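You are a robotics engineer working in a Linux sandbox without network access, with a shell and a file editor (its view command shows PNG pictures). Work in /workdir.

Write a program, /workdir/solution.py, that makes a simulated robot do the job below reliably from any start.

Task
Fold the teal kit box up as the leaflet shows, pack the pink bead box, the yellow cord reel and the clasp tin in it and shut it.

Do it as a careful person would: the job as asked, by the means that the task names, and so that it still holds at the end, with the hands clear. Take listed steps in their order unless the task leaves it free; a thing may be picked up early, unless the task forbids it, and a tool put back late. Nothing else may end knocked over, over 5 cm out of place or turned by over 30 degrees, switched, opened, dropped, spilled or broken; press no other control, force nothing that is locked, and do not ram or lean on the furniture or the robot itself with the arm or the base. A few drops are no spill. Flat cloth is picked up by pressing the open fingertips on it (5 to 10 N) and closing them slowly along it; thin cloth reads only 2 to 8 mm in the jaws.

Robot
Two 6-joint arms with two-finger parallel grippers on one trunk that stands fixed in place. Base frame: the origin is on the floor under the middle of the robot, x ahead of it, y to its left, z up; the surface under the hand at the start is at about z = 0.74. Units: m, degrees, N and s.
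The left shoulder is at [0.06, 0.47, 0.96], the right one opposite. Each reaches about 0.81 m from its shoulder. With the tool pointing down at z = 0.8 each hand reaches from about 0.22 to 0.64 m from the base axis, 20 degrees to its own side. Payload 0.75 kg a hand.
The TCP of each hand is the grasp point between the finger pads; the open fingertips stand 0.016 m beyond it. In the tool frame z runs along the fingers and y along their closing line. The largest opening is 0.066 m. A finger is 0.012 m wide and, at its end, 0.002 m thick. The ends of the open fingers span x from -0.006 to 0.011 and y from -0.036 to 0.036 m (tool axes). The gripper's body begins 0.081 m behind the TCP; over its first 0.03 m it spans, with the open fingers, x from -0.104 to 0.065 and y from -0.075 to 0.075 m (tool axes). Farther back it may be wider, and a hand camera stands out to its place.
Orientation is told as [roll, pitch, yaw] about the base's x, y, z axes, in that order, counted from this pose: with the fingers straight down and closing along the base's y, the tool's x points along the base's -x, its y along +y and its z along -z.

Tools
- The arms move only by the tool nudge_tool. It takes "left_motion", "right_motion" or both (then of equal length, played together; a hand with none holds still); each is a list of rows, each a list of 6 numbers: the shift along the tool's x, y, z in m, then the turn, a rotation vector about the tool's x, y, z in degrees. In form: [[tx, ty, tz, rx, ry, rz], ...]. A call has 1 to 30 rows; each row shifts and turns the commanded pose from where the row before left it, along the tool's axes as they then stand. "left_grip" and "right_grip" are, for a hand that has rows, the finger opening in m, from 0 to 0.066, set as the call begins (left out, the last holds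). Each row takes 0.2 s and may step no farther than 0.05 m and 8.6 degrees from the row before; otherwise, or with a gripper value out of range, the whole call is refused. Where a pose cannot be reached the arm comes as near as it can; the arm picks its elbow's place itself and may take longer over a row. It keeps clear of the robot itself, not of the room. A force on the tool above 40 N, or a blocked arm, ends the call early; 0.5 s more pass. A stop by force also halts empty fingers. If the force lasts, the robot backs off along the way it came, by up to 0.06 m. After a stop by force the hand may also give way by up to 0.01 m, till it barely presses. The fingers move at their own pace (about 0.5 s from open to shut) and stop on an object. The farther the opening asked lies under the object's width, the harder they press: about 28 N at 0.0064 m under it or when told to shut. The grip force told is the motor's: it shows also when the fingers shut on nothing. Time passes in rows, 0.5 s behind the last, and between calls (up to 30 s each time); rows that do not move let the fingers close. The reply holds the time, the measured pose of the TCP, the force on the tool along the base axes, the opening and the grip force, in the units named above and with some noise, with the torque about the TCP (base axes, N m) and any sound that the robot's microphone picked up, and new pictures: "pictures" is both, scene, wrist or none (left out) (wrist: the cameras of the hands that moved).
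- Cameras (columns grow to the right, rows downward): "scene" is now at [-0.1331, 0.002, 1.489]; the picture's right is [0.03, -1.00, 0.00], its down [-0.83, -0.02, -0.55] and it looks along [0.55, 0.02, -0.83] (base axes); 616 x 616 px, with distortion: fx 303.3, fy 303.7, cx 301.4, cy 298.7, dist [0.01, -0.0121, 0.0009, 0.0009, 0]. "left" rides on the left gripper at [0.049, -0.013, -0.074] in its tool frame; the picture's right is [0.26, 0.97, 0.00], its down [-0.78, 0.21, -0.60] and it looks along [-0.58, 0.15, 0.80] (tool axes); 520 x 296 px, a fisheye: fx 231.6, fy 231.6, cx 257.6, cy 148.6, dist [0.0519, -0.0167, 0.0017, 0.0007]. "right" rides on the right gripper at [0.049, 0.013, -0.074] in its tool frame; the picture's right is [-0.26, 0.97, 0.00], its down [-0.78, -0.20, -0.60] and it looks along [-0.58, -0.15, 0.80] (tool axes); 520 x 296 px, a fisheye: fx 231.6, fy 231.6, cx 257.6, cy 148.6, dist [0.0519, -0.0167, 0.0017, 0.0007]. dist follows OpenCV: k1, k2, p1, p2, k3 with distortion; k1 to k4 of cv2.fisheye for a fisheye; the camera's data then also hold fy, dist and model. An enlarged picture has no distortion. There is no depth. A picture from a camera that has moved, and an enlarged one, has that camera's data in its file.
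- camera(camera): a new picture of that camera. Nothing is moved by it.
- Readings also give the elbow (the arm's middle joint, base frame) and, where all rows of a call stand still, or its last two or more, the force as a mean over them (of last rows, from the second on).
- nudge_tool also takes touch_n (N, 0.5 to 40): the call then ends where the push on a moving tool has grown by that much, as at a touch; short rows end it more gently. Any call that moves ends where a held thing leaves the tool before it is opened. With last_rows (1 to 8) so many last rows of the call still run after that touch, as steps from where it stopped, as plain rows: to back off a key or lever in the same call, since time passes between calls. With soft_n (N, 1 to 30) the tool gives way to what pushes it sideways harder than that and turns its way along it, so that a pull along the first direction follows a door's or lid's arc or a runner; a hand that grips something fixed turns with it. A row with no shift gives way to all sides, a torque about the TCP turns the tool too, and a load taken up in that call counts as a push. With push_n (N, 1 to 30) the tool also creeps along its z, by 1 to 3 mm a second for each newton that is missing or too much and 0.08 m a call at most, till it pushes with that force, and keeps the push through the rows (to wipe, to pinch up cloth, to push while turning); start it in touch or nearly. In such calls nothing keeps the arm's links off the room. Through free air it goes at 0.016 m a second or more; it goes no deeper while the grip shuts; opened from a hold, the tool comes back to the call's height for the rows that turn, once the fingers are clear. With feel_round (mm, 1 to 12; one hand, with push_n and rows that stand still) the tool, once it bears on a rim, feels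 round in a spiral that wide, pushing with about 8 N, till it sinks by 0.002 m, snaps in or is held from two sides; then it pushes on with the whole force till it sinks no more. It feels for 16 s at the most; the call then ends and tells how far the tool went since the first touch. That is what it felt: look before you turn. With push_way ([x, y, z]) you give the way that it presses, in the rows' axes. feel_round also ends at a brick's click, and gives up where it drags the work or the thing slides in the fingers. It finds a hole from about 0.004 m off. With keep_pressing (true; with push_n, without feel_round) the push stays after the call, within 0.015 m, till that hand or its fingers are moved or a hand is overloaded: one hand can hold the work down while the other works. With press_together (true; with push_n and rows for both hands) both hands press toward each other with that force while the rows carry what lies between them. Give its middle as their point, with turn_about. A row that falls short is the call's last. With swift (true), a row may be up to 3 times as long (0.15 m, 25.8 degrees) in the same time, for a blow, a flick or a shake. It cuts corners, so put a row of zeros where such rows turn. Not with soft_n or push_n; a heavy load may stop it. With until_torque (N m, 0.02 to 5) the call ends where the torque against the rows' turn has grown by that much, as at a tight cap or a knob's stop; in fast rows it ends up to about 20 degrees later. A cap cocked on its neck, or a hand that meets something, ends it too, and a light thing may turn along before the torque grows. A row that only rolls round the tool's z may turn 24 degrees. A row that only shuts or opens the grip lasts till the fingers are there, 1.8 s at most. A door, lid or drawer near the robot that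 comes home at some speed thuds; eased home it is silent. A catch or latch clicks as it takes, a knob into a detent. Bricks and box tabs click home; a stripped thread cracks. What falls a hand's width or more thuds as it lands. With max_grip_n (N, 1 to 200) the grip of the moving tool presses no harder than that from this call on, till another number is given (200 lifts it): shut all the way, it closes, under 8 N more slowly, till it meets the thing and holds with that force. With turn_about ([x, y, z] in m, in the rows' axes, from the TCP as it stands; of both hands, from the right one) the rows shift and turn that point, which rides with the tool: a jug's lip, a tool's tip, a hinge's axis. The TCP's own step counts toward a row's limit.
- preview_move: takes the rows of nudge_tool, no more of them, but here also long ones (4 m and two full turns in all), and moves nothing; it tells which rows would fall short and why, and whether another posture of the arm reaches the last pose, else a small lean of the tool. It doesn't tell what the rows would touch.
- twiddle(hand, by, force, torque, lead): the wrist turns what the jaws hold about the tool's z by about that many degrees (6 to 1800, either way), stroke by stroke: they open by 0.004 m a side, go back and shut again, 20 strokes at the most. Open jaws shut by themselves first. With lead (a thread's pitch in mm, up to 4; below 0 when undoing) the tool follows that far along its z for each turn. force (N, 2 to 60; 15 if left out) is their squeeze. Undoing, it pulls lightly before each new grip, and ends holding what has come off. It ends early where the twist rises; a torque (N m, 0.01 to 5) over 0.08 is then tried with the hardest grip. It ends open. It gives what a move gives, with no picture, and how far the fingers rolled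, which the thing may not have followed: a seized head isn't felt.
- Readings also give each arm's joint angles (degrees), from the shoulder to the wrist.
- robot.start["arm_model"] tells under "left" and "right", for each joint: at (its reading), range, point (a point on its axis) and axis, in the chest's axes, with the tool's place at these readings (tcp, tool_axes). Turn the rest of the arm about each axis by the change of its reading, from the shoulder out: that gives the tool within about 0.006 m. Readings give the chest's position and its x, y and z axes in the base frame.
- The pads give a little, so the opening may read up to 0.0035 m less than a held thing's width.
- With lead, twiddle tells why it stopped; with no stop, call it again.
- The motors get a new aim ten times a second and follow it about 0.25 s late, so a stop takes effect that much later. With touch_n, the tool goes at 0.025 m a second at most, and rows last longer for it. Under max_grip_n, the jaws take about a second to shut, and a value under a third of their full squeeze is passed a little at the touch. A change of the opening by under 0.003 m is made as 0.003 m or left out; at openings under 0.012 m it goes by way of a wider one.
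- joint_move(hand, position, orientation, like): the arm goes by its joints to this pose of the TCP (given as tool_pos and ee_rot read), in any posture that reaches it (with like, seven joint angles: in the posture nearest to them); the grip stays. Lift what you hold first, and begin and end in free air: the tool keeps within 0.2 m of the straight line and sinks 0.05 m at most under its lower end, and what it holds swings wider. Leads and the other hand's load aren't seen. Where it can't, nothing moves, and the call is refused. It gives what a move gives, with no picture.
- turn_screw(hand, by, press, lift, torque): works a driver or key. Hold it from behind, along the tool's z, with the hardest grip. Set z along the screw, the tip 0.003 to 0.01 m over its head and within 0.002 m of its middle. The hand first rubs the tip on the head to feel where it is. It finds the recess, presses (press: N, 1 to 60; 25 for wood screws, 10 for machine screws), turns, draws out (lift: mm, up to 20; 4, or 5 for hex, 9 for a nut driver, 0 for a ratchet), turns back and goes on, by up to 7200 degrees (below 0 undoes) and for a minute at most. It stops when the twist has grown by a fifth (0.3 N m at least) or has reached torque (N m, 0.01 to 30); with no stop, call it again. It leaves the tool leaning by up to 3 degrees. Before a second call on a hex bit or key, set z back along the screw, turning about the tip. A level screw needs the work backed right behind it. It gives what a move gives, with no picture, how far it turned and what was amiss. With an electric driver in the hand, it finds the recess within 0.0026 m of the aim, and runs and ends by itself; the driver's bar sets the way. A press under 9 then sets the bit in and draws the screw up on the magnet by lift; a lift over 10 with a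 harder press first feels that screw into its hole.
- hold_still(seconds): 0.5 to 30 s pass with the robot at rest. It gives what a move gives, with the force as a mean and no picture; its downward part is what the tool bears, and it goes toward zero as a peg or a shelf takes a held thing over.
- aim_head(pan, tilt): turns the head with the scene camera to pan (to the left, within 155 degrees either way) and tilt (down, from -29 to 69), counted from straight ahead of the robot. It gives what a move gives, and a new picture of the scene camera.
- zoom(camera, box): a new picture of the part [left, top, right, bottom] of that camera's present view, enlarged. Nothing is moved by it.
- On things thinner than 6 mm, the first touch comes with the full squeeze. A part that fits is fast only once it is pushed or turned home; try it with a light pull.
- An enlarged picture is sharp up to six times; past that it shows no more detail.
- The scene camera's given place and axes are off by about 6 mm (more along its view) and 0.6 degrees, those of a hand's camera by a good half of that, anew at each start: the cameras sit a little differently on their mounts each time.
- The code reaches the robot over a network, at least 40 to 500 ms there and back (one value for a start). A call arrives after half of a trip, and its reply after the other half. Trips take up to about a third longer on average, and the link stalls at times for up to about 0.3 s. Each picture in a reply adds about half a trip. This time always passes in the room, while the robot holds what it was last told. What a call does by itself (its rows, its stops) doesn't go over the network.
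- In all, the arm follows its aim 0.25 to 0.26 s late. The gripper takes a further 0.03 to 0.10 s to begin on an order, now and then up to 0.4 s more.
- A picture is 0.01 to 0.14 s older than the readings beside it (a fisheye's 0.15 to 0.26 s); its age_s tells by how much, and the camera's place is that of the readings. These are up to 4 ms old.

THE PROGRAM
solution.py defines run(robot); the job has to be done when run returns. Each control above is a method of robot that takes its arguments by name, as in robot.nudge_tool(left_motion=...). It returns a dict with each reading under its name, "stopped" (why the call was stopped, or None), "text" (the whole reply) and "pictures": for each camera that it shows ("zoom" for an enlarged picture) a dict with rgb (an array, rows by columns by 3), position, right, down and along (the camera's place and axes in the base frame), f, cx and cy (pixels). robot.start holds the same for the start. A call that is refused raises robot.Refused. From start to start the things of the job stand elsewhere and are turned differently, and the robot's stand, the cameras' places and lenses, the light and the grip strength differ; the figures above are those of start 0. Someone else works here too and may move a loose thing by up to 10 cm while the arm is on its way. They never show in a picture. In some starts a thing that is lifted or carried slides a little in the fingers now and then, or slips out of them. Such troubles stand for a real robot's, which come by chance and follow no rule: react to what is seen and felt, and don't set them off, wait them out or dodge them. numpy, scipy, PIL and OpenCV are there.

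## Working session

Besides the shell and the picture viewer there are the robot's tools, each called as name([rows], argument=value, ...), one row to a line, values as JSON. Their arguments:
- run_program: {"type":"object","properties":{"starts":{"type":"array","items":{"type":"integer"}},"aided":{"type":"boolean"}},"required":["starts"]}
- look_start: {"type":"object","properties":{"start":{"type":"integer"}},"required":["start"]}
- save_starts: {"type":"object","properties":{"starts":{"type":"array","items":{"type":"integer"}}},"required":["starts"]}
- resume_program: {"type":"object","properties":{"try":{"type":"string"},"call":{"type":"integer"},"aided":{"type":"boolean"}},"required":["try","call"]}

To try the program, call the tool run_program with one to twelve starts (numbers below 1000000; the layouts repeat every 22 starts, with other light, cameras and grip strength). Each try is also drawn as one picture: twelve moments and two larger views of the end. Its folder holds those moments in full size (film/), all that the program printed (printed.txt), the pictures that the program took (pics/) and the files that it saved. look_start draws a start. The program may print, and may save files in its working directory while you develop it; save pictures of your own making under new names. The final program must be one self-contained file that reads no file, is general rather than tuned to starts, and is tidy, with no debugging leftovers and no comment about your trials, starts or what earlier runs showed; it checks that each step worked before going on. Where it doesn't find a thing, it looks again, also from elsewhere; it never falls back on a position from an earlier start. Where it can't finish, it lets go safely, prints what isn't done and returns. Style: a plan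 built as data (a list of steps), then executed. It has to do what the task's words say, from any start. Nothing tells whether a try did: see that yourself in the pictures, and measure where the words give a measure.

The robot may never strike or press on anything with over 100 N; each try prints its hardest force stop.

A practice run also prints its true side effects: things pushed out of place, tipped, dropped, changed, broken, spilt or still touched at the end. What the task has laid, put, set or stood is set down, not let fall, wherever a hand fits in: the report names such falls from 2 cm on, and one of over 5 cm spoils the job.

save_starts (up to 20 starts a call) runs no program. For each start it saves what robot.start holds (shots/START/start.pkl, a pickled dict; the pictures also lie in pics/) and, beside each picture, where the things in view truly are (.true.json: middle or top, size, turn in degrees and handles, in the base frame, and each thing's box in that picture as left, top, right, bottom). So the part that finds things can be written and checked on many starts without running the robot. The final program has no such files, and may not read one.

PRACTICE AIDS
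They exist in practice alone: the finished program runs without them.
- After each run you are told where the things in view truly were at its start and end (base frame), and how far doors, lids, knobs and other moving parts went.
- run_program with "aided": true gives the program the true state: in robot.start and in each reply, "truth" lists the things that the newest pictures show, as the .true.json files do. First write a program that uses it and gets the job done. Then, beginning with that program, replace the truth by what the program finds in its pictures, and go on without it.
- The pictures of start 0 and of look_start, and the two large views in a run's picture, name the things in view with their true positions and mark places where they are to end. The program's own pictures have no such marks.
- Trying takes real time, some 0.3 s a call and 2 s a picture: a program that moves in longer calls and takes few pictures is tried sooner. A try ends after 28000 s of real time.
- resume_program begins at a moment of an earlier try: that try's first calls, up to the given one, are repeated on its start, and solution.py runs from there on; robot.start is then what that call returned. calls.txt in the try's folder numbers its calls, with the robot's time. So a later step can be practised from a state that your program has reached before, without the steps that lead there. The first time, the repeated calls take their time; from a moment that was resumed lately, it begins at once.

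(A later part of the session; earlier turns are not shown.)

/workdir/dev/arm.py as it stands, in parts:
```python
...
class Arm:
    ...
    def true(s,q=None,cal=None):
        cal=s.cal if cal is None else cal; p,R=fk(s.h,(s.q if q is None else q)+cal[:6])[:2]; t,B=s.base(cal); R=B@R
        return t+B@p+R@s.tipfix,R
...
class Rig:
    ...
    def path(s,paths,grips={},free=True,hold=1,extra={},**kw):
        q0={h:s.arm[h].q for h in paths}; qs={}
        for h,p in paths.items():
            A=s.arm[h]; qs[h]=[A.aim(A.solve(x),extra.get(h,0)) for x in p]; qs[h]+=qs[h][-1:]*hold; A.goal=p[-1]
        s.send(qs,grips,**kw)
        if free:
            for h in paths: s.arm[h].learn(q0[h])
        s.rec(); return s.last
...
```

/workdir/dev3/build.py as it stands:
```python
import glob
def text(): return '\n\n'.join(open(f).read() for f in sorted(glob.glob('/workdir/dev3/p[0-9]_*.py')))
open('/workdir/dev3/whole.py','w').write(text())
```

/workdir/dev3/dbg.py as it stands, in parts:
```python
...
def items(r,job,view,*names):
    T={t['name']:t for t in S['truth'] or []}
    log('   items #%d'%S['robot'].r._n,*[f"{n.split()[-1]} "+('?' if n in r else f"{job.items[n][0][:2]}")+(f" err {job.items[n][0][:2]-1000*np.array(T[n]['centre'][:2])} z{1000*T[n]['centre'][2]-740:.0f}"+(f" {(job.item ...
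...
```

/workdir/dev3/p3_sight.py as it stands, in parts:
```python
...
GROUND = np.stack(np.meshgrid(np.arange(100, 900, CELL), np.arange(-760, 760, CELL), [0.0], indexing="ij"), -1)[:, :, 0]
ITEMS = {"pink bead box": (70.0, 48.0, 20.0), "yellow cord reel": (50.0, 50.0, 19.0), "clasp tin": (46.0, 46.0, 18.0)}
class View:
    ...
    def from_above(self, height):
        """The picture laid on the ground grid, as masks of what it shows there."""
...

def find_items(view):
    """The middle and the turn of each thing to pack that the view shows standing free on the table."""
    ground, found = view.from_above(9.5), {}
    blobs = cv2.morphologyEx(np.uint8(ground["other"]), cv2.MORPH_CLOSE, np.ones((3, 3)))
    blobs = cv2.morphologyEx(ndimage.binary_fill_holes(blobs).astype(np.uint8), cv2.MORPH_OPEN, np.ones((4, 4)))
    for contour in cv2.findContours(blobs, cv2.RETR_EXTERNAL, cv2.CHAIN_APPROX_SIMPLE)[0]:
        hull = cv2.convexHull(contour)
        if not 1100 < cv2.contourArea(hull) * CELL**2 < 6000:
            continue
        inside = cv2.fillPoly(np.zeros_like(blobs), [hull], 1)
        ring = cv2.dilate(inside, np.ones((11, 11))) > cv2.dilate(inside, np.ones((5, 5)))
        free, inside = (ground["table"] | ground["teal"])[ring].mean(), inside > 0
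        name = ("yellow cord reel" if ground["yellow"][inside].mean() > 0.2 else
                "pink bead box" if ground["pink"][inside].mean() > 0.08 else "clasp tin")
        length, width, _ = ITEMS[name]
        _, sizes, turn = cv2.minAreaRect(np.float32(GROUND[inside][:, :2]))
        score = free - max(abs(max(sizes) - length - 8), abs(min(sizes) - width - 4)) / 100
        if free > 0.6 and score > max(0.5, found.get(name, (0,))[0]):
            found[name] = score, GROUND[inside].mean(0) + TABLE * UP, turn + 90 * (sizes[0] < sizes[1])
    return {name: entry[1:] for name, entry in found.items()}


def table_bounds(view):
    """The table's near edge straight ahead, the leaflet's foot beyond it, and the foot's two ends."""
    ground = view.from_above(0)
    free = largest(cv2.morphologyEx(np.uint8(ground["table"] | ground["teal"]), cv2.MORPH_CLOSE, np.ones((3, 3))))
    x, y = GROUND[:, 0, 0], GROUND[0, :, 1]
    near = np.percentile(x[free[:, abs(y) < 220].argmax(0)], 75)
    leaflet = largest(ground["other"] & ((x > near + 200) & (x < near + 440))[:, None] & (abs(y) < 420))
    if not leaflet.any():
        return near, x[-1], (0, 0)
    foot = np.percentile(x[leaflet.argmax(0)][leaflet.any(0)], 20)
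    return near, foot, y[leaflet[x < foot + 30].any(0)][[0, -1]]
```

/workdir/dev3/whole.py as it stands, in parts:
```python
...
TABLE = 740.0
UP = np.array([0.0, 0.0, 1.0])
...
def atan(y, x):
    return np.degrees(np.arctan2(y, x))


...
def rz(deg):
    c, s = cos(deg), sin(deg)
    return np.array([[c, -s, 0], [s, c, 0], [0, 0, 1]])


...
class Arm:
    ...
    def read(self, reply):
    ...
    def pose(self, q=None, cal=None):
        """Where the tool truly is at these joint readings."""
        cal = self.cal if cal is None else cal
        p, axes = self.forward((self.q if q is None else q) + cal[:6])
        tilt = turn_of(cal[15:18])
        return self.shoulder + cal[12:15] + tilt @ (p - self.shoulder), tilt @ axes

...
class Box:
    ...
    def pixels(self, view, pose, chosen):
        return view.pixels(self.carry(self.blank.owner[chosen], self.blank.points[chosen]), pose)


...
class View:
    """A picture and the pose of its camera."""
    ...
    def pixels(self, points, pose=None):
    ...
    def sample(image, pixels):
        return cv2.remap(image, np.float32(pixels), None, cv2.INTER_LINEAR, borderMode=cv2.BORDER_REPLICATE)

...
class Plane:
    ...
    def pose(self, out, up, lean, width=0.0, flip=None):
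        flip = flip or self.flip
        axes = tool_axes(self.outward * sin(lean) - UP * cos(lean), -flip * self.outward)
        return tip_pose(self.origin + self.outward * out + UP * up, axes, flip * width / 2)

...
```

View /workdir/tmp/a.png

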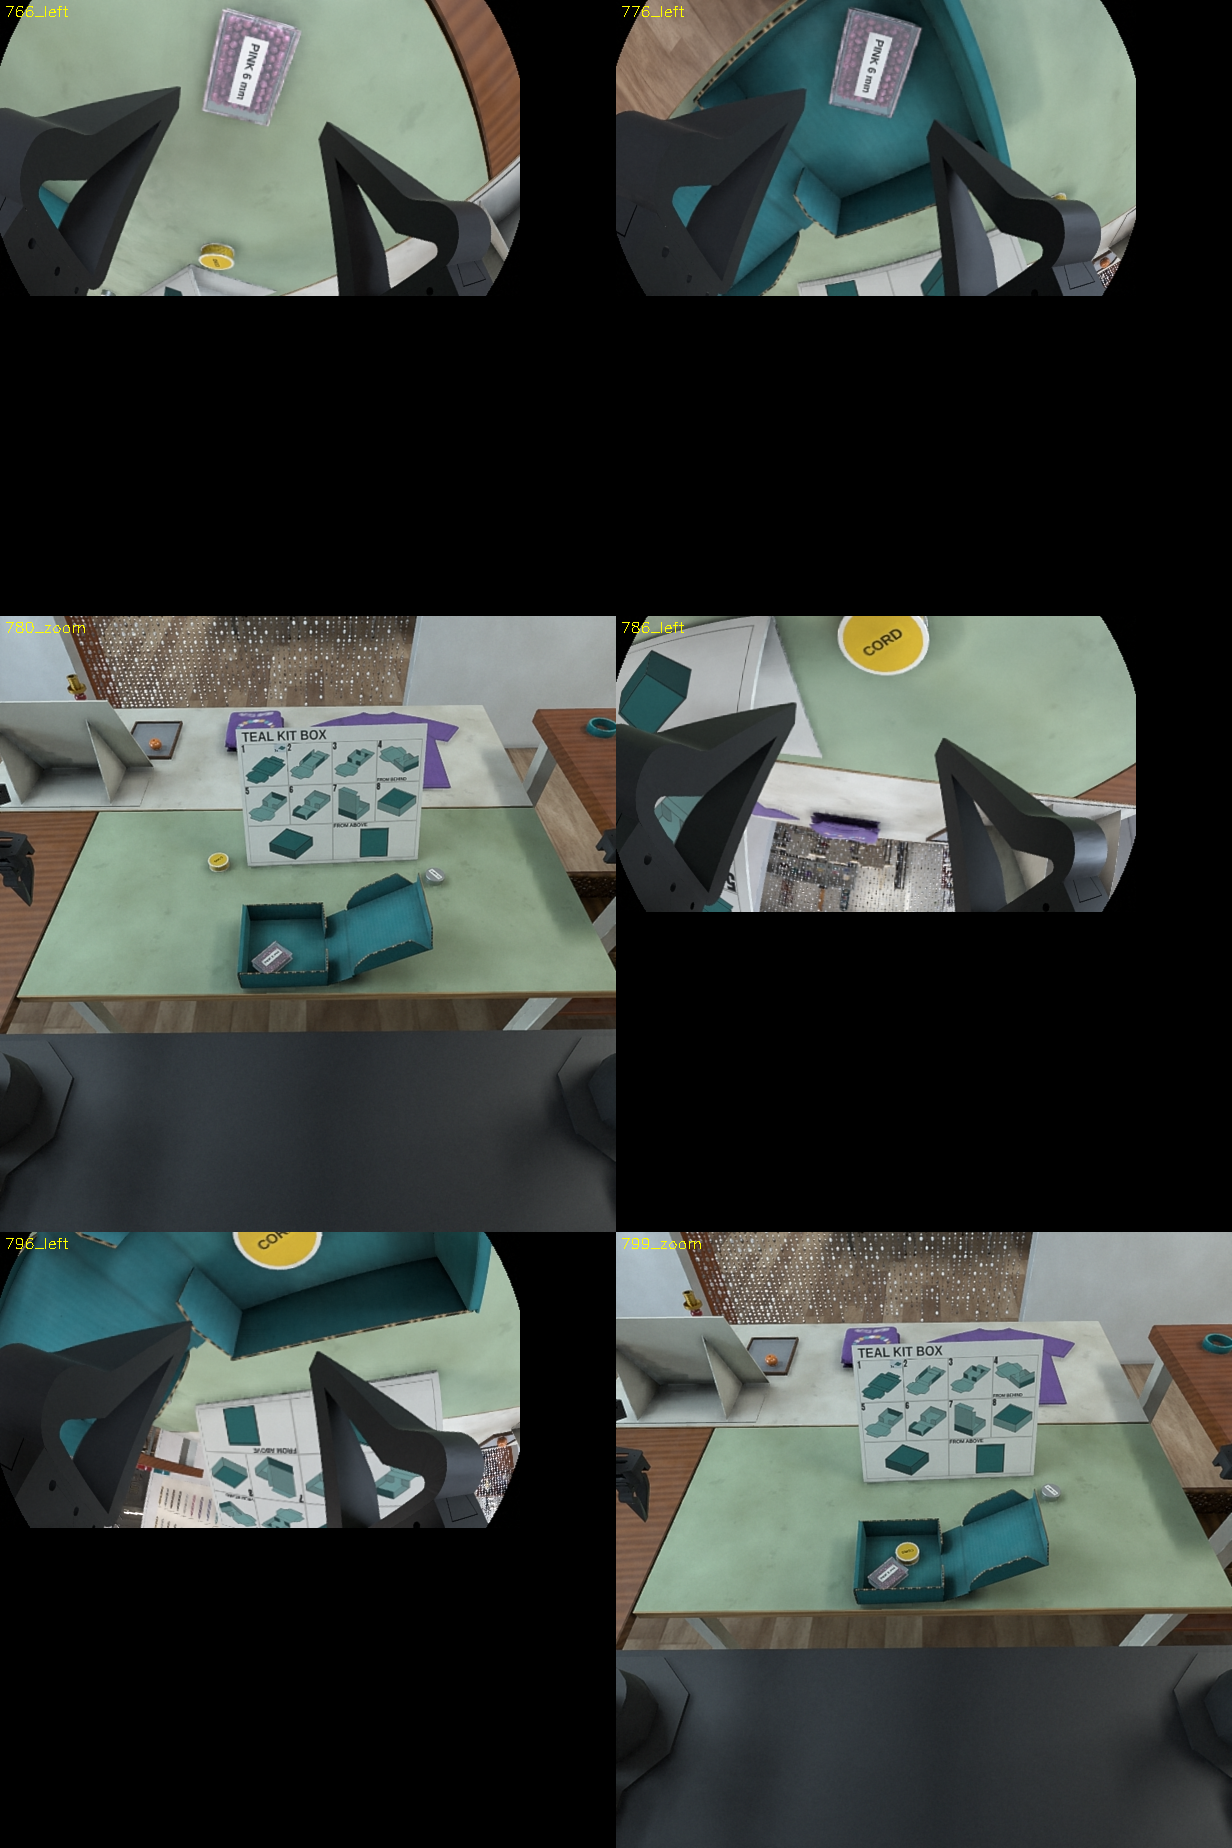

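```bash
cd /workdir && python3 - <<'E'
p='dev3/p3_sight.py'; s=open(p).read()
a=s.index('def find_items'); b=s.index('def table_bounds')
s=s[:a]+'''def footprint(name, turn, margin):
    """The cells that a thing covers, with a margin round it, about its middle."""
    length, width, _ = ITEMS[name]
    x, y, _ = np.moveaxis((GROUND[:61, :61] - GROUND[30, 30]) @ rz(turn), -1, 0)
    return (np.hypot(x, y) if length == width else np.maximum(abs(x) - (length - width) / 2, abs(y))) < width / 2 + margin


def share(mask, shape):
    """For every cell: how much of the shape, laid about that cell, the mask fills."""
    return cv2.filter2D(np.float32(mask), -1, np.float32(shape) / shape.sum(), borderType=cv2.BORDER_CONSTANT)


def find_items(view):
    """The middle and the turn of each thing to pack whose top the view shows, with free ground round it."""
    tops, ground, found = view.from_above(19.5), view.from_above(0), {}
    free = tops["table"] | tops["teal"] | ground["table"] | ground["teal"]
    solid = cv2.morphologyEx(np.uint8(tops["other"]), cv2.MORPH_CLOSE, np.ones((4, 4))) > 0
    yellow, pink = (share(tops[colour], footprint("clasp tin", 0, 0)) for colour in ("yellow", "pink"))
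    for name, coloured in (("yellow cord reel", yellow > 0.35), ("pink bead box", (pink > 0.08) & (yellow < 0.1)),
                           ("clasp tin", (pink < 0.04) & (yellow < 0.1))):
        best = 0.0
        for turn in range(0, 180, 4 if ITEMS[name][0] > ITEMS[name][1] else 180):
            top = share(solid, footprint(name, turn, -1))
            rim = share(free, footprint(name, turn, 7) & ~footprint(name, turn, 1))
            score = (top + rim) * (coloured & (top > 0.7) & (rim > 0.6))
            if score.max() > best:
                best, peak = score.max(), np.unravel_index(np.argmax(score), score.shape)
                found[name] = GROUND[peak] + TABLE * UP, float(turn)
    return found


'''+s[b:]
open(p,'w').write(s)
E
python3 dev3/build.py; ls shots/0 shots/0/pics; ls tmp/*.py | tr '\n' ' '; python3 -c "
import json,glob
f=sorted(glob.glob('/workdir/shots/0/pics/*.true.json')); print(f); print(open(f[0]).read()[:600])"
```

```text
shots/0:
pics
start.pkl

shots/0/pics:
000_left.json
000_left.png
000_left.true.json
000_right.json
000_right.png
000_right.true.json
000_scene.json
000_scene.png
000_scene.true.json
tmp/cal1.py tmp/cal2.py tmp/feas.py tmp/fing.py tmp/kp.py tmp/n.py tmp/ortho.py tmp/ov.py tmp/pr.py tmp/shape.py tmp/sid.py tmp/sid2.py tmp/sid3.py tmp/t1.py tmp/t2.py tmp/t3.py tmp/t4.py tmp/t5.py tmp/t6.py tmp/top.py ['/workdir/shots/0/pics/000_left.true.json', '/workdir/shots/0/pics/000_right.true.json', '/workdir/shots/0/pics/000_scene.true.json']
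{"time_s": 0.0, "things": [{"name": "teal kit box", "centre": [0.422, 0.07, 0.741], "size": [0.173, 0.173, 0.003], "yaw": 150.0, "tilt": 0, "foot_top_z": [0.74, 0.743], "box": [87, -26, 223, 92]}, {"name": "pink bead box", "centre": [0.323, 0.322, 0.75], "size": [0.07, 0.048, 0.02], "yaw": -119.0, "tilt": 0, "foot_top_z": [0.74, 0.76], "box": [285, 12, 344, 71]}, {"name": "teal kit box inside", "top": [0.421, 0.068, 0.743], "size": [0.146, 0.136], "yaw": 150.0}, {"name": "yellow cord reel", "centre": [0.531, 0.311, 0.75], "size": [0.05, 0.05, 0.019], "yaw": -78.0, "tilt": 0, "foot_top_z": [0.7
```

```bash
cd /workdir && cat > tmp/it.py <<'E'
import sys,json,glob,time; sys.path.insert(0,'/workdir/dev3')
from whole import *
from PIL import Image
np.set_printoptions(precision=0,suppress=True,linewidth=200)
def load(png):
    d=json.load(open(png[:-4]+'.json')); d=d.get('camera',d) if 'position' not in d else d; d['rgb']=np.array(Image.open(png).convert('RGB')); d.setdefault('f',d.get('fx')); return View(d)
if __name__=='__main__':
  if sys.argv[1]=='shots':
    for n in range(22):
      o=f'{n:2d} '
      for cam in ('scene','left','right'):
        p=f'/workdir/shots/{n}/pics/000_{cam}.png'; T={t['name']:t for t in json.load(open(p[:-4]+'.true.json'))['things']}
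        t=time.time(); f=find_items(load(p)); o+=f' | {cam[0]} '
        for k in ITEMS:
            if k in f and k in T: e=f[k][0][:2]-1000*np.array(T[k]['centre'][:2]); o+=f"{k.split()[-1][0]}{e}"+(f"{(f[k][1]-T[k]['yaw']+90)%180-90:.0f} " if 'bead' in k else ' ')
            elif k in f: o+=f"{k.split()[-1][0]}FALSE{f[k][0][:2]} "
            elif k in T: o+=f"{k.split()[-1][0]}- "
      print(o)
    print(time.time()-t)
  else:
    for p in sorted(glob.glob(f'/workdir/runs/{sys.argv[1]}*/pics/*.png')):
        if len(sys.argv)>2 and not any(a in p for a in sys.argv[2].split(',')): continue
        print(p.split('/')[-1],*[f"{k.split()[-1]}{v[0][:2]}{v[1]:.0f}" for k,v in find_items(load(p)).items()])
E
python3 tmp/it.py shots; python3 tmp/it.py 067 760,766,776,780,786,796,799,80,81
```

```text
 0  | s b[ 5. -8.]-1 r[ 5. -9.] t[10. -9.]  | l b[ 1. 12.]-1 r[-1.  5.] t[314. 651.]  | r b[ -7. -40.]11 r- t[ 294. -267.] 
 1  | s b[21.  3.]0 r[22. -7.] t[ 9. -4.]  | l b- r[-14. -11.] t[-39. 768.]  | r b- r- t[-15.  20.] 
 2  | s b[0. 7.]1 r[-1.  5.] t[-3.  7.]  | l b- r[5. 9.] t[225. 545.]  | r b- r- t[-3.  3.] 
 3  | s b[18. -5.]-2 r[20. -5.] t[ 21. -12.]  | l b- r[16.  3.] t[197. 184.]  | r b[40. 13.]54 r- t[-15.  22.] 
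 4  | s b[  5. -11.]2 r[  7. -13.] t[11. -4.]  | l b[ 13. -11.]-2 r[17. -3.] t[147. 228.]  | r b- r- t[-131. -202.] 
 5  | s b[-3. -8.]-2 r[  0. -12.] t[-6. -2.]  | l b- r- t[356. 596.]  | r b[-23. -18.]-14 r[-44. -30.] t[   0. -184.] 
 6  | s b[ 7. -9.]-2 r[  6. -10.] t[ 0. -6.]  | l b[17. -1.]2 r[14. -6.] t[346. 442.]  | r b- r- t[160. 332.] 
 7  | s b[-13.   6.]1 r[-20.  15.] t[-10.  13.]  | l b- r[-24. -11.] t[282. 601.]  | r b[ -5. -54.]-3 r- t[ 12. -33.] 
 8  | s b[-2.  1.]1 r[ 2. -2.] t[ 67. 296.]  | l b[-6. -3.]1 r[-12.   0.] t[ 49. 434.]  | r b[-20. -33.]1 r- t[23. -6.] 
 9  | s b[10.  6.]-1 r[14.  7.] t[9. 1.]  | l b[-6. 34.]-1 r[-10.  31.] t[131. 207.]  | r b[-26. -24.]3 r- t[  13. -329.] 
10  | s b[ 8. -3.]-2 r[ 8. -3.] t[-2. -8.]  | l b[12. 25.]-6 r[ 0. 15.] t[268. 698.]  | r b[-16.  25.]2 r- t[ 82. 518.] 
11  | s b[5. 8.]1 r- t[13.  1.]  | l b[ 5. -4.]-3 r[  4. -14.] t[117. 467.]  | r b[17. 20.]-3 r- t[161. 497.] 
12  | s b[ 0. -6.]-2 r[ 3. -6.] t[-2.  5.]  | l b[26. 18.]-6 r[15. 34.] t[438.  99.]  | r b- r[37.  8.] t[-36.   7.] 
13  | s b[-5. -3.]4 r[-2. -8.] t[ 7. -6.]  | l b[-9. -7.]0 r[-28.  -6.] t[255. 138.]  | r b[ 21. -29.]-4 r- t[ 29. 184.] 
14  | s b[ 5. 10.]3 r[ 6. 14.] t[11.  2.]  | l b[ 5. -6.]3 r[ 0. -6.] t[ 455. 1028.]  | r b[-3. -2.]-1 r[6. 0.] t[-47.   6.] 
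15  | s b[15. 10.]0 r[24. 13.] t[21. -2.]  | l b- r[-4. -3.] t[125.  86.]  | r b[7. 6.]-16 r[ 6. 27.] t[145. 336.] 
16  | s b[ -1. -14.]6 r[ -2. -13.] t[ -4. -12.]  | l b[  1. -10.]-2 r[ -6. -11.] t[490. 720.]  | r b- r- t[488. 370.] 
17  | s b[10. 15.]8 r[12. 17.] t[11.  7.]  | l b[28. 29.]-4 r[42. 43.] t[113. 411.]  | r b[-26. -13.]0 r[-18. -13.] t[ 69. 175.] 
18  | s b[13. -3.]-1 r[14. -3.] t[19. -3.]  | l b- r[10. -5.] t[173. 513.]  | r b- r[-10.  -1.] t[   3. -305.] 
19  | s b[-13.  -2.]-2 r[-14.  -4.] t[-14.   7.]  | l b[25. -8.]-2 r[ 24. -14.] t[412. 565.]  | r b[ -3. -46.]-2 r- t[-14. -27.] 
20  | s b[ 6. -9.]0 r[  8. -10.] t[ 12. -16.]  | l b- r[-18. -26.] t[ 42. 518.]  | r b- r- t[-194. -240.] 
21  | s b[ 2. -7.]0 r[ 1. -6.] t[ 2. -1.]  | l b[  0. -11.]0 r[ 1. -4.] t[290. 771.]  | r b[-26. -21.]0 r- t[-110. -259.] 
1.4028441905975342
760_zoom.png reel[666. 228.]0 box[528. 456.]116 tin[ 618. -302.]0
766_left.png reel[664. 228.]0 box[530. 454.]116 tin[774. 190.]0
776_left.png box[374.  84.]136 tin[830. 400.]0
780_zoom.png reel[666. 228.]0 box[374.  80.]136 tin[ 618. -302.]0
781_zoom.png box[374.  78.]136 tin[ 620. -296.]0
786_left.png reel[670. 230.]0 tin[842. 550.]0
796_left.png tin[ 782. -504.]0
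799_zoom.png reel[430.  40.]0 box[374.  82.]132 tin[ 618. -302.]0
801_left.png reel[430.  42.]0 box[376.  72.]140 tin[848. 342.]0
803_left.png tin[864. 446.]0
805_left.png box[368.  82.]140 tin[ 674. -206.]0
807_left.png reel[424.  48.]0 box[370.  86.]136 tin[ 736. -564.]0
810_right.png reel[400.  -6.]0 tin[612.  46.]0
812_right.png tin[ 600. -302.]0
814_right.png reel[422.  18.]0 tin[622. 468.]0
816_right.png tin[ 710. -206.]0
```

```bash
cd /workdir && cat > tmp/it2.py <<'E'
from it import *
rows=[]
for n in range(22):
  for cam in ('scene','left','right'):
    p=f'/workdir/shots/{n}/pics/000_{cam}.png'; T={t['name']:t for t in json.load(open(p[:-4]+'.true.json'))['things']}
    v=load(p); tops,ground=v.from_above(19.5),v.from_above(0)
    ft=tops['table']|tops['teal']; free=ft|ground['table']|ground['teal']
    solid = cv2.morphologyEx(np.uint8(tops["other"]), cv2.MORPH_CLOSE, np.ones((4, 4))) > 0
    yellow, pink = (share(tops[colour], footprint("clasp tin", 0, 0)) for colour in ("yellow", "pink"))
    k='clasp tin'; top=share(solid,footprint(k,0,-1)); R=footprint(k,0,7)&~footprint(k,0,1); rim=share(free,R); rt=share(ft,R); rim2=share(free,footprint(k,0,16)&~footprint(k,0,7))
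    sc=(top+rim)*((pink<.04)&(yellow<.1)&(top>.7)&(rim>.6))
    for _ in range(3):
        if sc.max()<=0: break
        pk=np.unravel_index(np.argmax(sc),sc.shape); P=GROUND[pk]+TABLE*UP; d=P-v.pose[0]
        true=k in T and np.linalg.norm(P[:2]-1000*np.array(T[k]['centre'][:2]))<55
        px=v.pixels(GROUND[pk[0]-6:pk[0]+7,pk[1]-6:pk[1]+7]+(TABLE+19.5)*UP); c=np.median(v.sample(v.rgb,px).reshape(-1,3),0) if px.size else np.zeros(3)
        rows.append((true,n,cam[0],top[pk],rim[pk],rt[pk],rim2[pk],atan(np.hypot(d[0],d[1]),-d[2]),np.linalg.norm(d),*c,*P[:2]))
        sc[max(0,pk[0]-30):pk[0]+30,max(0,pk[1]-30):pk[1]+30]=0
for r in sorted(rows,key=lambda r:(not r[0],-r[5])):
    if r[0] or (r[7]<62 and r[5]>.45): print(int(r[0]),r[1],r[2],'top%.2f rim%.2f rt%.2f out%.2f ang%.0f d%.0f rgb %.0f %.0f %.0f at %.0f %.0f'%r[3:])
E
cd tmp && python3 it2.py
```

```text
1 6 s top0.93 rim1.00 rt1.00 out1.00 ang42 d1037 rgb 171 164 150 at 500 -326
1 12 r top0.97 rim0.98 rt0.95 out1.00 ang41 d505 rgb 240 241 239 at 354 -462
1 18 s top0.98 rim0.98 rt0.91 out1.00 ang43 d1016 rgb 197 197 181 at 474 -312
1 19 s top0.98 rim0.98 rt0.91 out1.00 ang38 d951 rgb 156 155 151 at 352 -338
1 12 s top0.98 rim0.97 rt0.90 out1.00 ang43 d1019 rgb 171 171 163 at 388 -464
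1 2 s top0.97 rim0.99 rt0.90 out1.00 ang40 d983 rgb 183 184 178 at 362 -398
1 1 r top0.96 rim1.00 rt0.88 out1.00 ang36 d439 rgb 188 184 172 at 374 -348
1 14 r top0.94 rim1.00 rt0.88 out1.00 ang48 d518 rgb 209 203 196 at 378 -446
1 2 r top0.94 rim1.00 rt0.87 out1.00 ang49 d471 rgb 254 254 253 at 362 -402
1 0 s top0.97 rim1.00 rt0.87 out1.00 ang46 d1085 rgb 198 202 198 at 516 -440
1 7 s top0.96 rim1.00 rt0.85 out1.00 ang41 d1010 rgb 147 157 160 at 378 -446
1 17 s top0.98 rim0.98 rt0.85 out1.00 ang48 d1106 rgb 172 174 169 at 540 -462
1 5 s top0.98 rim0.96 rt0.84 out1.00 ang48 d1122 rgb 172 172 166 at 502 -550
1 4 s top0.98 rim1.00 rt0.83 out1.00 ang43 d1036 rgb 178 181 173 at 474 -360
1 16 s top0.99 rim0.98 rt0.82 out1.00 ang40 d974 rgb 152 151 148 at 378 -348
1 19 r top0.95 rim1.00 rt0.82 out1.00 ang36 d440 rgb 254 255 254 at 352 -372
1 21 s top0.97 rim0.99 rt0.80 out1.00 ang46 d1089 rgb 163 162 157 at 590 -314
1 9 s top0.99 rim0.97 rt0.79 out1.00 ang38 d962 rgb 184 191 196 at 424 -222
1 3 r top0.94 rim1.00 rt0.78 out1.00 ang36 d443 rgb 236 235 229 at 372 -304
1 10 s top0.99 rim0.97 rt0.77 out1.00 ang46 d1107 rgb 162 163 155 at 534 -468
1 15 s top1.00 rim0.97 rt0.77 out1.00 ang43 d1011 rgb 159 156 146 at 466 -312
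1 14 s top0.97 rim0.99 rt0.76 out1.00 ang44 d1044 rgb 131 138 140 at 436 -450
1 8 r top0.98 rim0.98 rt0.75 out1.00 ang49 d527 rgb 171 182 192 at 634 -298
1 11 s top0.98 rim0.98 rt0.73 out1.00 ang47 d1082 rgb 227 236 231 at 508 -448
1 13 s top0.99 rim0.98 rt0.72 out1.00 ang47 d1108 rgb 167 170 173 at 606 -324
1 1 s top1.00 rim0.97 rt0.70 out1.00 ang41 d992 rgb 133 130 124 at 398 -372
1 20 s top0.99 rim0.97 rt0.63 out1.00 ang45 d1066 rgb 127 137 143 at 506 -392
1 3 s top0.99 rim0.97 rt0.62 out1.00 ang41 d981 rgb 188 188 177 at 408 -338
1 7 r top0.94 rim0.99 rt0.56 out1.00 ang48 d475 rgb 221 217 211 at 400 -492
1 13 r top0.86 rim0.76 rt0.52 out0.72 ang49 d602 rgb 166 176 181 at 596 -328
0 14 l top0.73 rim0.61 rt0.57 out0.58 ang54 d572 rgb 173 173 173 at 850 146
0 6 l top0.81 rim0.61 rt0.57 out0.61 ang55 d591 rgb 153 161 155 at 846 122
0 19 s top0.83 rim0.74 rt0.51 out0.79 ang41 d996 rgb 157 159 155 at 520 44
0 4 l top0.92 rim0.60 rt0.50 out0.64 ang34 d435 rgb 169 178 179 at 638 238
0 10 l top0.91 rim0.61 rt0.50 out0.64 ang39 d474 rgb 161 149 137 at 598 178
0 1 l top0.91 rim0.61 rt0.48 out0.75 ang29 d366 rgb 169 171 180 at 350 400
0 11 s top0.86 rim0.76 rt0.47 out0.80 ang47 d1079 rgb 175 184 180 at 636 102
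0 10 s top0.84 rim0.73 rt0.47 out0.73 ang44 d1065 rgb 132 137 131 at 618 32
0 12 s top0.92 rim0.73 rt0.47 out0.75 ang43 d1028 rgb 147 152 150 at 566 -94
0 9 l top0.99 rim0.63 rt0.47 out0.76 ang47 d586 rgb 178 193 193 at 546 -16
0 13 s top0.87 rim0.75 rt0.46 out0.80 ang45 d1070 rgb 173 183 188 at 614 166
0 0 s top0.85 rim0.75 rt0.46 out0.79 ang45 d1066 rgb 167 174 170 at 624 54
0 8 s top0.92 rim0.61 rt0.46 out0.63 ang47 d1107 rgb 151 164 165 at 670 136
0 2 l top0.95 rim0.62 rt0.45 out0.57 ang40 d479 rgb 163 174 176 at 590 140
```

```bash
cd /workdir && python3 - <<'E'
p='dev3/p3_sight.py'; s=open(p).read()
a=s.index('def find_items'); b=s.index('def table_bounds')
s=s[:a]+'''def find_items(view):
    """The middle and the turn of each thing to pack whose top the view shows, with free ground round it."""
    tops, ground, found, eye = view.from_above(19.5), view.from_above(0), {}, view.pose[0]
    steep = np.linalg.norm((GROUND - eye)[..., :2], axis=2) < 1.5 * (eye[2] - TABLE)
    free = tops["table"] | tops["teal"] | ground["table"] | ground["teal"]
    solid = cv2.morphologyEx(np.uint8(tops["other"]), cv2.MORPH_CLOSE, np.ones((4, 4))) > 0
    yellow, pink = (share(tops[colour], footprint("clasp tin", 0, 0)) for colour in ("yellow", "pink"))
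    for name, coloured, around, best in (
            ("yellow cord reel", yellow > 0.35, free, 1.45),
            ("pink bead box", (pink > 0.08) & (yellow < 0.1), free, 1.45),
            ("clasp tin", (pink < 0.04) & (yellow < 0.1), free | (pink > 0.04) | (yellow > 0.1), 1.72)):
        for turn in range(0, 180, 4 if ITEMS[name][0] > ITEMS[name][1] else 180):
            rim = footprint(name, turn, 7) & ~footprint(name, turn, 1)
            score = (share(solid, footprint(name, turn, -1)) + share(around, rim)) * (coloured & steep)
            if score.max() > best:
                best, peak = score.max(), np.unravel_index(np.argmax(score), score.shape)
                found[name] = GROUND[peak] + TABLE * UP, float(turn)
    return found


'''+s[b:]
open(p,'w').write(s)
E
python3 dev3/build.py; python3 tmp/it.py shots | cut -c1-170; python3 tmp/it.py 067 760,766,776,780,786,796,799,80,81
```

```text
 0  | s b[ 5. -8.]-1 r[ 5. -9.] t[10. -9.]  | l b[ 1. 12.]-1 r[-1.  5.] t-  | r b[ -7. -40.]11 r- t- 
 1  | s b[21.  3.]0 r[22. -7.] t[ 9. -4.]  | l b- r[-14. -11.] t-  | r b- r- t[-15.  20.] 
 2  | s b[0. 7.]1 r[-1.  5.] t[-101. 1103.]  | l b- r[5. 9.] t-  | r b- r- t[-3.  3.] 
 3  | s b[18. -5.]-2 r[20. -5.] t[ 21. -12.]  | l b- r[16.  3.] t[  13. 1004.]  | r b- r- t[-15.  22.] 
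 4  | s b[  5. -11.]2 r[  7. -13.] t[11. -4.]  | l b[ 13. -11.]-2 r[17. -3.] t[  47. 1038.]  | r b- r- t- 
 5  | s b[-3. -8.]-2 r[  0. -12.] t[-6. -2.]  | l b- r- t-  | r b[-23. -18.]-14 r[-44. -30.] t[-84. 732.] 
 6  | s b[ 7. -9.]-2 r[  6. -10.] t[ 0. -6.]  | l b[17. -1.]2 r[14. -6.] t[174. 734.]  | r b- r- t- 
 7  | s b[-13.   6.]1 r- t[-10.  13.]  | l b- r[-24. -11.] t-  | r b[ -5. -54.]-3 r- t[ 12. -33.] 
 8  | s b[-2.  1.]1 r[ 2. -2.] t[-117.  654.]  | l b[-6. -3.]1 r[-12.   0.] t[-139.  648.]  | r b[-20. -33.]1 r- t[23. -6.] 
 9  | s b[10.  6.]-1 r[14.  7.] t[9. 1.]  | l b[-6. 34.]-1 r[-10.  31.] t-  | r b[-26. -24.]3 r- t[ 13. 601.] 
10  | s b[ 8. -3.]-2 r[ 8. -3.] t[-240. 1176.]  | l b[12. 25.]-6 r[ 0. 15.] t[-152. 1098.]  | r b[-16.  25.]2 r- t[-130.  882.] 
11  | s b[5. 8.]1 r- t[13.  1.]  | l b[ 5. -4.]-3 r[  4. -14.] t[-139.  997.]  | r b[17. 20.]-3 r- t[-25. 763.] 
12  | s b[ 0. -6.]-2 r[ 3. -6.] t[-2.  5.]  | l b[26. 18.]-6 r[15. 34.] t[216. 783.]  | r b- r[37.  8.] t[-36.   7.] 
13  | s b[-5. -3.]4 r[-2. -8.] t[ 7. -6.]  | l b[-9. -7.]0 r[-28.  -6.] t[-295.  730.]  | r b[ 21. -29.]-4 r- t- 
14  | s b[ 5. 10.]3 r[ 6. 14.] t[11.  2.]  | l b[ 5. -6.]3 r[ 0. -6.] t-  | r b[-3. -2.]-1 r[6. 0.] t[-47.   6.] 
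15  | s b[15. 10.]0 r[24. 13.] t[21. -2.]  | l b- r[-4. -3.] t-  | r b[7. 6.]-16 r[ 6. 27.] t[-119.  640.] 
16  | s b[ -1. -14.]6 r[ -2. -13.] t[ -4. -12.]  | l b[  1. -10.]-2 r[ -6. -11.] t[180. 854.]  | r b- r- t- 
17  | s b[10. 15.]8 r[12. 17.] t[11.  7.]  | l b[28. 29.]-4 r[42. 43.] t-  | r b[-26. -13.]0 r[-18. -13.] t[ 13. 597.] 
18  | s b[13. -3.]-1 r[14. -3.] t[19. -3.]  | l b- r[10. -5.] t-  | r b- r[-10.  -1.] t- 
19  | s b[-13.  -2.]-2 r[-14.  -4.] t[-14.   7.]  | l b[25. -8.]-2 r[ 24. -14.] t-  | r b[ -3. -46.]-2 r- t[-14. -27.] 
20  | s b[ 6. -9.]0 r[  8. -10.] t[ 12. -16.]  | l b- r[-18. -26.] t-  | r b- r- t- 
21  | s b[ 2. -7.]0 r[ 1. -6.] t[ 2. -1.]  | l b[  0. -11.]0 r[ 1. -4.] t[-90. 767.]  | r b[-26. -21.]0 r- t[-102.  749.] 
1.3297119140625
760_zoom.png reel[666. 228.]0 box[528. 456.]116 tin[ 618. -302.]0
766_left.png box[530. 454.]116
776_left.png box[374.  84.]136
780_zoom.png reel[666. 228.]0 box[374.  80.]136 tin[ 618. -302.]0
781_zoom.png box[374.  78.]136 tin[ 620. -296.]0
786_left.png reel[670. 230.]0
796_left.png
799_zoom.png reel[430.  40.]0 box[374.  82.]132 tin[ 618. -302.]0
801_left.png reel[430.  42.]0 box[376.  72.]140 tin[368.  74.]0
803_left.png
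805_left.png box[368.  82.]140 tin[362.  98.]0
807_left.png reel[424.  48.]0 box[370.  86.]136
810_right.png reel[400.  -6.]0
812_right.png tin[ 600. -302.]0
814_right.png reel[422.  18.]0 tin[ 624. -296.]0
816_right.png
```

```bash
cd /workdir && python3 - <<'E'
p='dev3/p3_sight.py'; s=open(p).read()
a=s.index('def find_items'); b=s.index('def table_bounds')
s=s[:a]+'''def find_items(view):
    """The middle and the turn of each thing to pack whose top the view shows, with free ground round it."""
    tops, ground, found, eye = view.from_above(19.5), view.from_above(0), {}, view.pose[0]
    steep = np.linalg.norm((GROUND - eye)[..., :2], axis=2) < 1.5 * (eye[2] - TABLE)
    free = tops["table"] | tops["teal"] | ground["table"] | ground["teal"]
    solid = cv2.morphologyEx(np.uint8(tops["other"]), cv2.MORPH_CLOSE, np.ones((4, 4))) > 0
    yellow, pink = (share(tops[colour], footprint("clasp tin", 0, 0)) for colour in ("yellow", "pink"))
    for name, coloured, best in (("yellow cord reel", yellow > 0.35, 1.4),
                                 ("pink bead box", (pink > 0.08) & (yellow < 0.1), 1.45),
                                 ("clasp tin", (pink < 0.04) & (yellow < 0.1), 1.72)):
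        taken = False
        for turn in range(0, 180, 4 if ITEMS[name][0] > ITEMS[name][1] else 180):
            rim = footprint(name, turn, 7) & ~footprint(name, turn, 1)
            score = (share(solid, footprint(name, turn, -1)) + share(free, rim)) * (coloured & steep)
            if score.max() > best:
                best, peak = score.max(), np.unravel_index(np.argmax(score), score.shape)
                found[name] = GROUND[peak] + TABLE * UP, float(turn)
                taken = share(score == best, footprint(name, turn, 5)) > 1e-4
        solid, free = solid > taken, free | taken
    return found


'''+s[b:]
open(p,'w').write(s)
E
python3 dev3/build.py; python3 tmp/it.py shots | cut -c1-170; python3 tmp/it.py 067 760,766,776,780,786,796,799,80,81
```

```text
 0  | s b[ 5. -8.]-1 r[ 5. -9.] t[10. -9.]  | l b[ 1. 12.]-1 r[-1.  5.] t-  | r b[ -7. -40.]11 r- t- 
 1  | s b[21.  3.]0 r[22. -7.] t[ 9. -4.]  | l b- r[-14. -11.] t-  | r b- r- t[-15.  20.] 
 2  | s b[0. 7.]1 r[-1.  5.] t[-3.  7.]  | l b- r[5. 9.] t-  | r b- r- t[-3.  3.] 
 3  | s b[18. -5.]-2 r[20. -5.] t[ 21. -12.]  | l b- r[16.  3.] t-  | r b- r- t[-15.  22.] 
 4  | s b[  5. -11.]2 r[  7. -13.] t[11. -4.]  | l b[ 13. -11.]-2 r[17. -3.] t-  | r b- r- t- 
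 5  | s b[-3. -8.]-2 r[  0. -12.] t[-6. -2.]  | l b- r- t-  | r b[-23. -18.]-14 r[-44. -30.] t- 
 6  | s b[ 7. -9.]-2 r[  6. -10.] t[ 0. -6.]  | l b[17. -1.]2 r[14. -6.] t-  | r b- r- t- 
 7  | s b[-13.   6.]1 r[-20.  15.] t[-10.  13.]  | l b- r[-24. -11.] t-  | r b[ -5. -54.]-3 r- t[ 12. -33.] 
 8  | s b[-2.  1.]1 r[ 2. -2.] t-  | l b[-6. -3.]1 r[-12.   0.] t-  | r b[-20. -33.]1 r- t[23. -6.] 
 9  | s b[10.  6.]-1 r[14.  7.] t[9. 1.]  | l b[-6. 34.]-1 r[-10.  31.] t-  | r b[-26. -24.]3 r- t- 
10  | s b[ 8. -3.]-2 r[ 8. -3.] t[-2. -8.]  | l b[12. 25.]-6 r[ 0. 15.] t-  | r b[-16.  25.]2 r- t- 
11  | s b[5. 8.]1 r- t[13.  1.]  | l b[ 5. -4.]-3 r[  4. -14.] t-  | r b[17. 20.]-3 r- t- 
12  | s b[ 0. -6.]-2 r[ 3. -6.] t[-2.  5.]  | l b[26. 18.]-6 r[15. 34.] t-  | r b- r[37.  8.] t[-36.   7.] 
13  | s b[-5. -3.]4 r[-2. -8.] t[ 7. -6.]  | l b[-9. -7.]0 r[-28.  -6.] t-  | r b[ 21. -29.]-4 r- t- 
14  | s b[ 5. 10.]3 r[ 6. 14.] t[11.  2.]  | l b[ 5. -6.]3 r[ 0. -6.] t-  | r b[-3. -2.]-1 r[6. 0.] t[-47.   6.] 
15  | s b[15. 10.]0 r[24. 13.] t[21. -2.]  | l b- r[-4. -3.] t-  | r b[7. 6.]-16 r[ 6. 27.] t- 
16  | s b[ -1. -14.]6 r[ -2. -13.] t[ -4. -12.]  | l b[  1. -10.]-2 r[ -6. -11.] t-  | r b- r- t- 
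17  | s b[10. 15.]8 r[12. 17.] t[11.  7.]  | l b[28. 29.]-4 r[42. 43.] t-  | r b[-26. -13.]0 r[-18. -13.] t- 
18  | s b[13. -3.]-1 r[14. -3.] t[19. -3.]  | l b- r[10. -5.] t-  | r b- r[-10.  -1.] t- 
19  | s b[-13.  -2.]-2 r[-14.  -4.] t[-14.   7.]  | l b[25. -8.]-2 r[ 24. -14.] t-  | r b[ -3. -46.]-2 r- t[-14. -27.] 
20  | s b[ 6. -9.]0 r[  8. -10.] t[ 12. -16.]  | l b- r[-18. -26.] t-  | r b- r- t- 
21  | s b[ 2. -7.]0 r[ 1. -6.] t[ 2. -1.]  | l b[  0. -11.]0 r[ 1. -4.] t-  | r b[-26. -21.]0 r- t- 
1.1038336753845215
760_zoom.png reel[666. 228.]0 box[528. 456.]116 tin[ 618. -302.]0
766_left.png box[530. 454.]116
776_left.png box[374.  84.]136
780_zoom.png reel[666. 228.]0 box[374.  80.]136 tin[ 618. -302.]0
781_zoom.png box[374.  78.]136 tin[ 620. -296.]0
786_left.png reel[670. 230.]0
796_left.png
799_zoom.png reel[430.  40.]0 box[376.  78.]136 tin[ 618. -302.]0
801_left.png reel[430.  42.]0 box[376.  72.]144
803_left.png
805_left.png box[368.  82.]140
807_left.png reel[424.  48.]0 box[370.  86.]136
810_right.png reel[400.  -6.]0
812_right.png tin[ 600. -302.]0
814_right.png reel[422.  18.]0 tin[ 624. -296.]0
816_right.png
```

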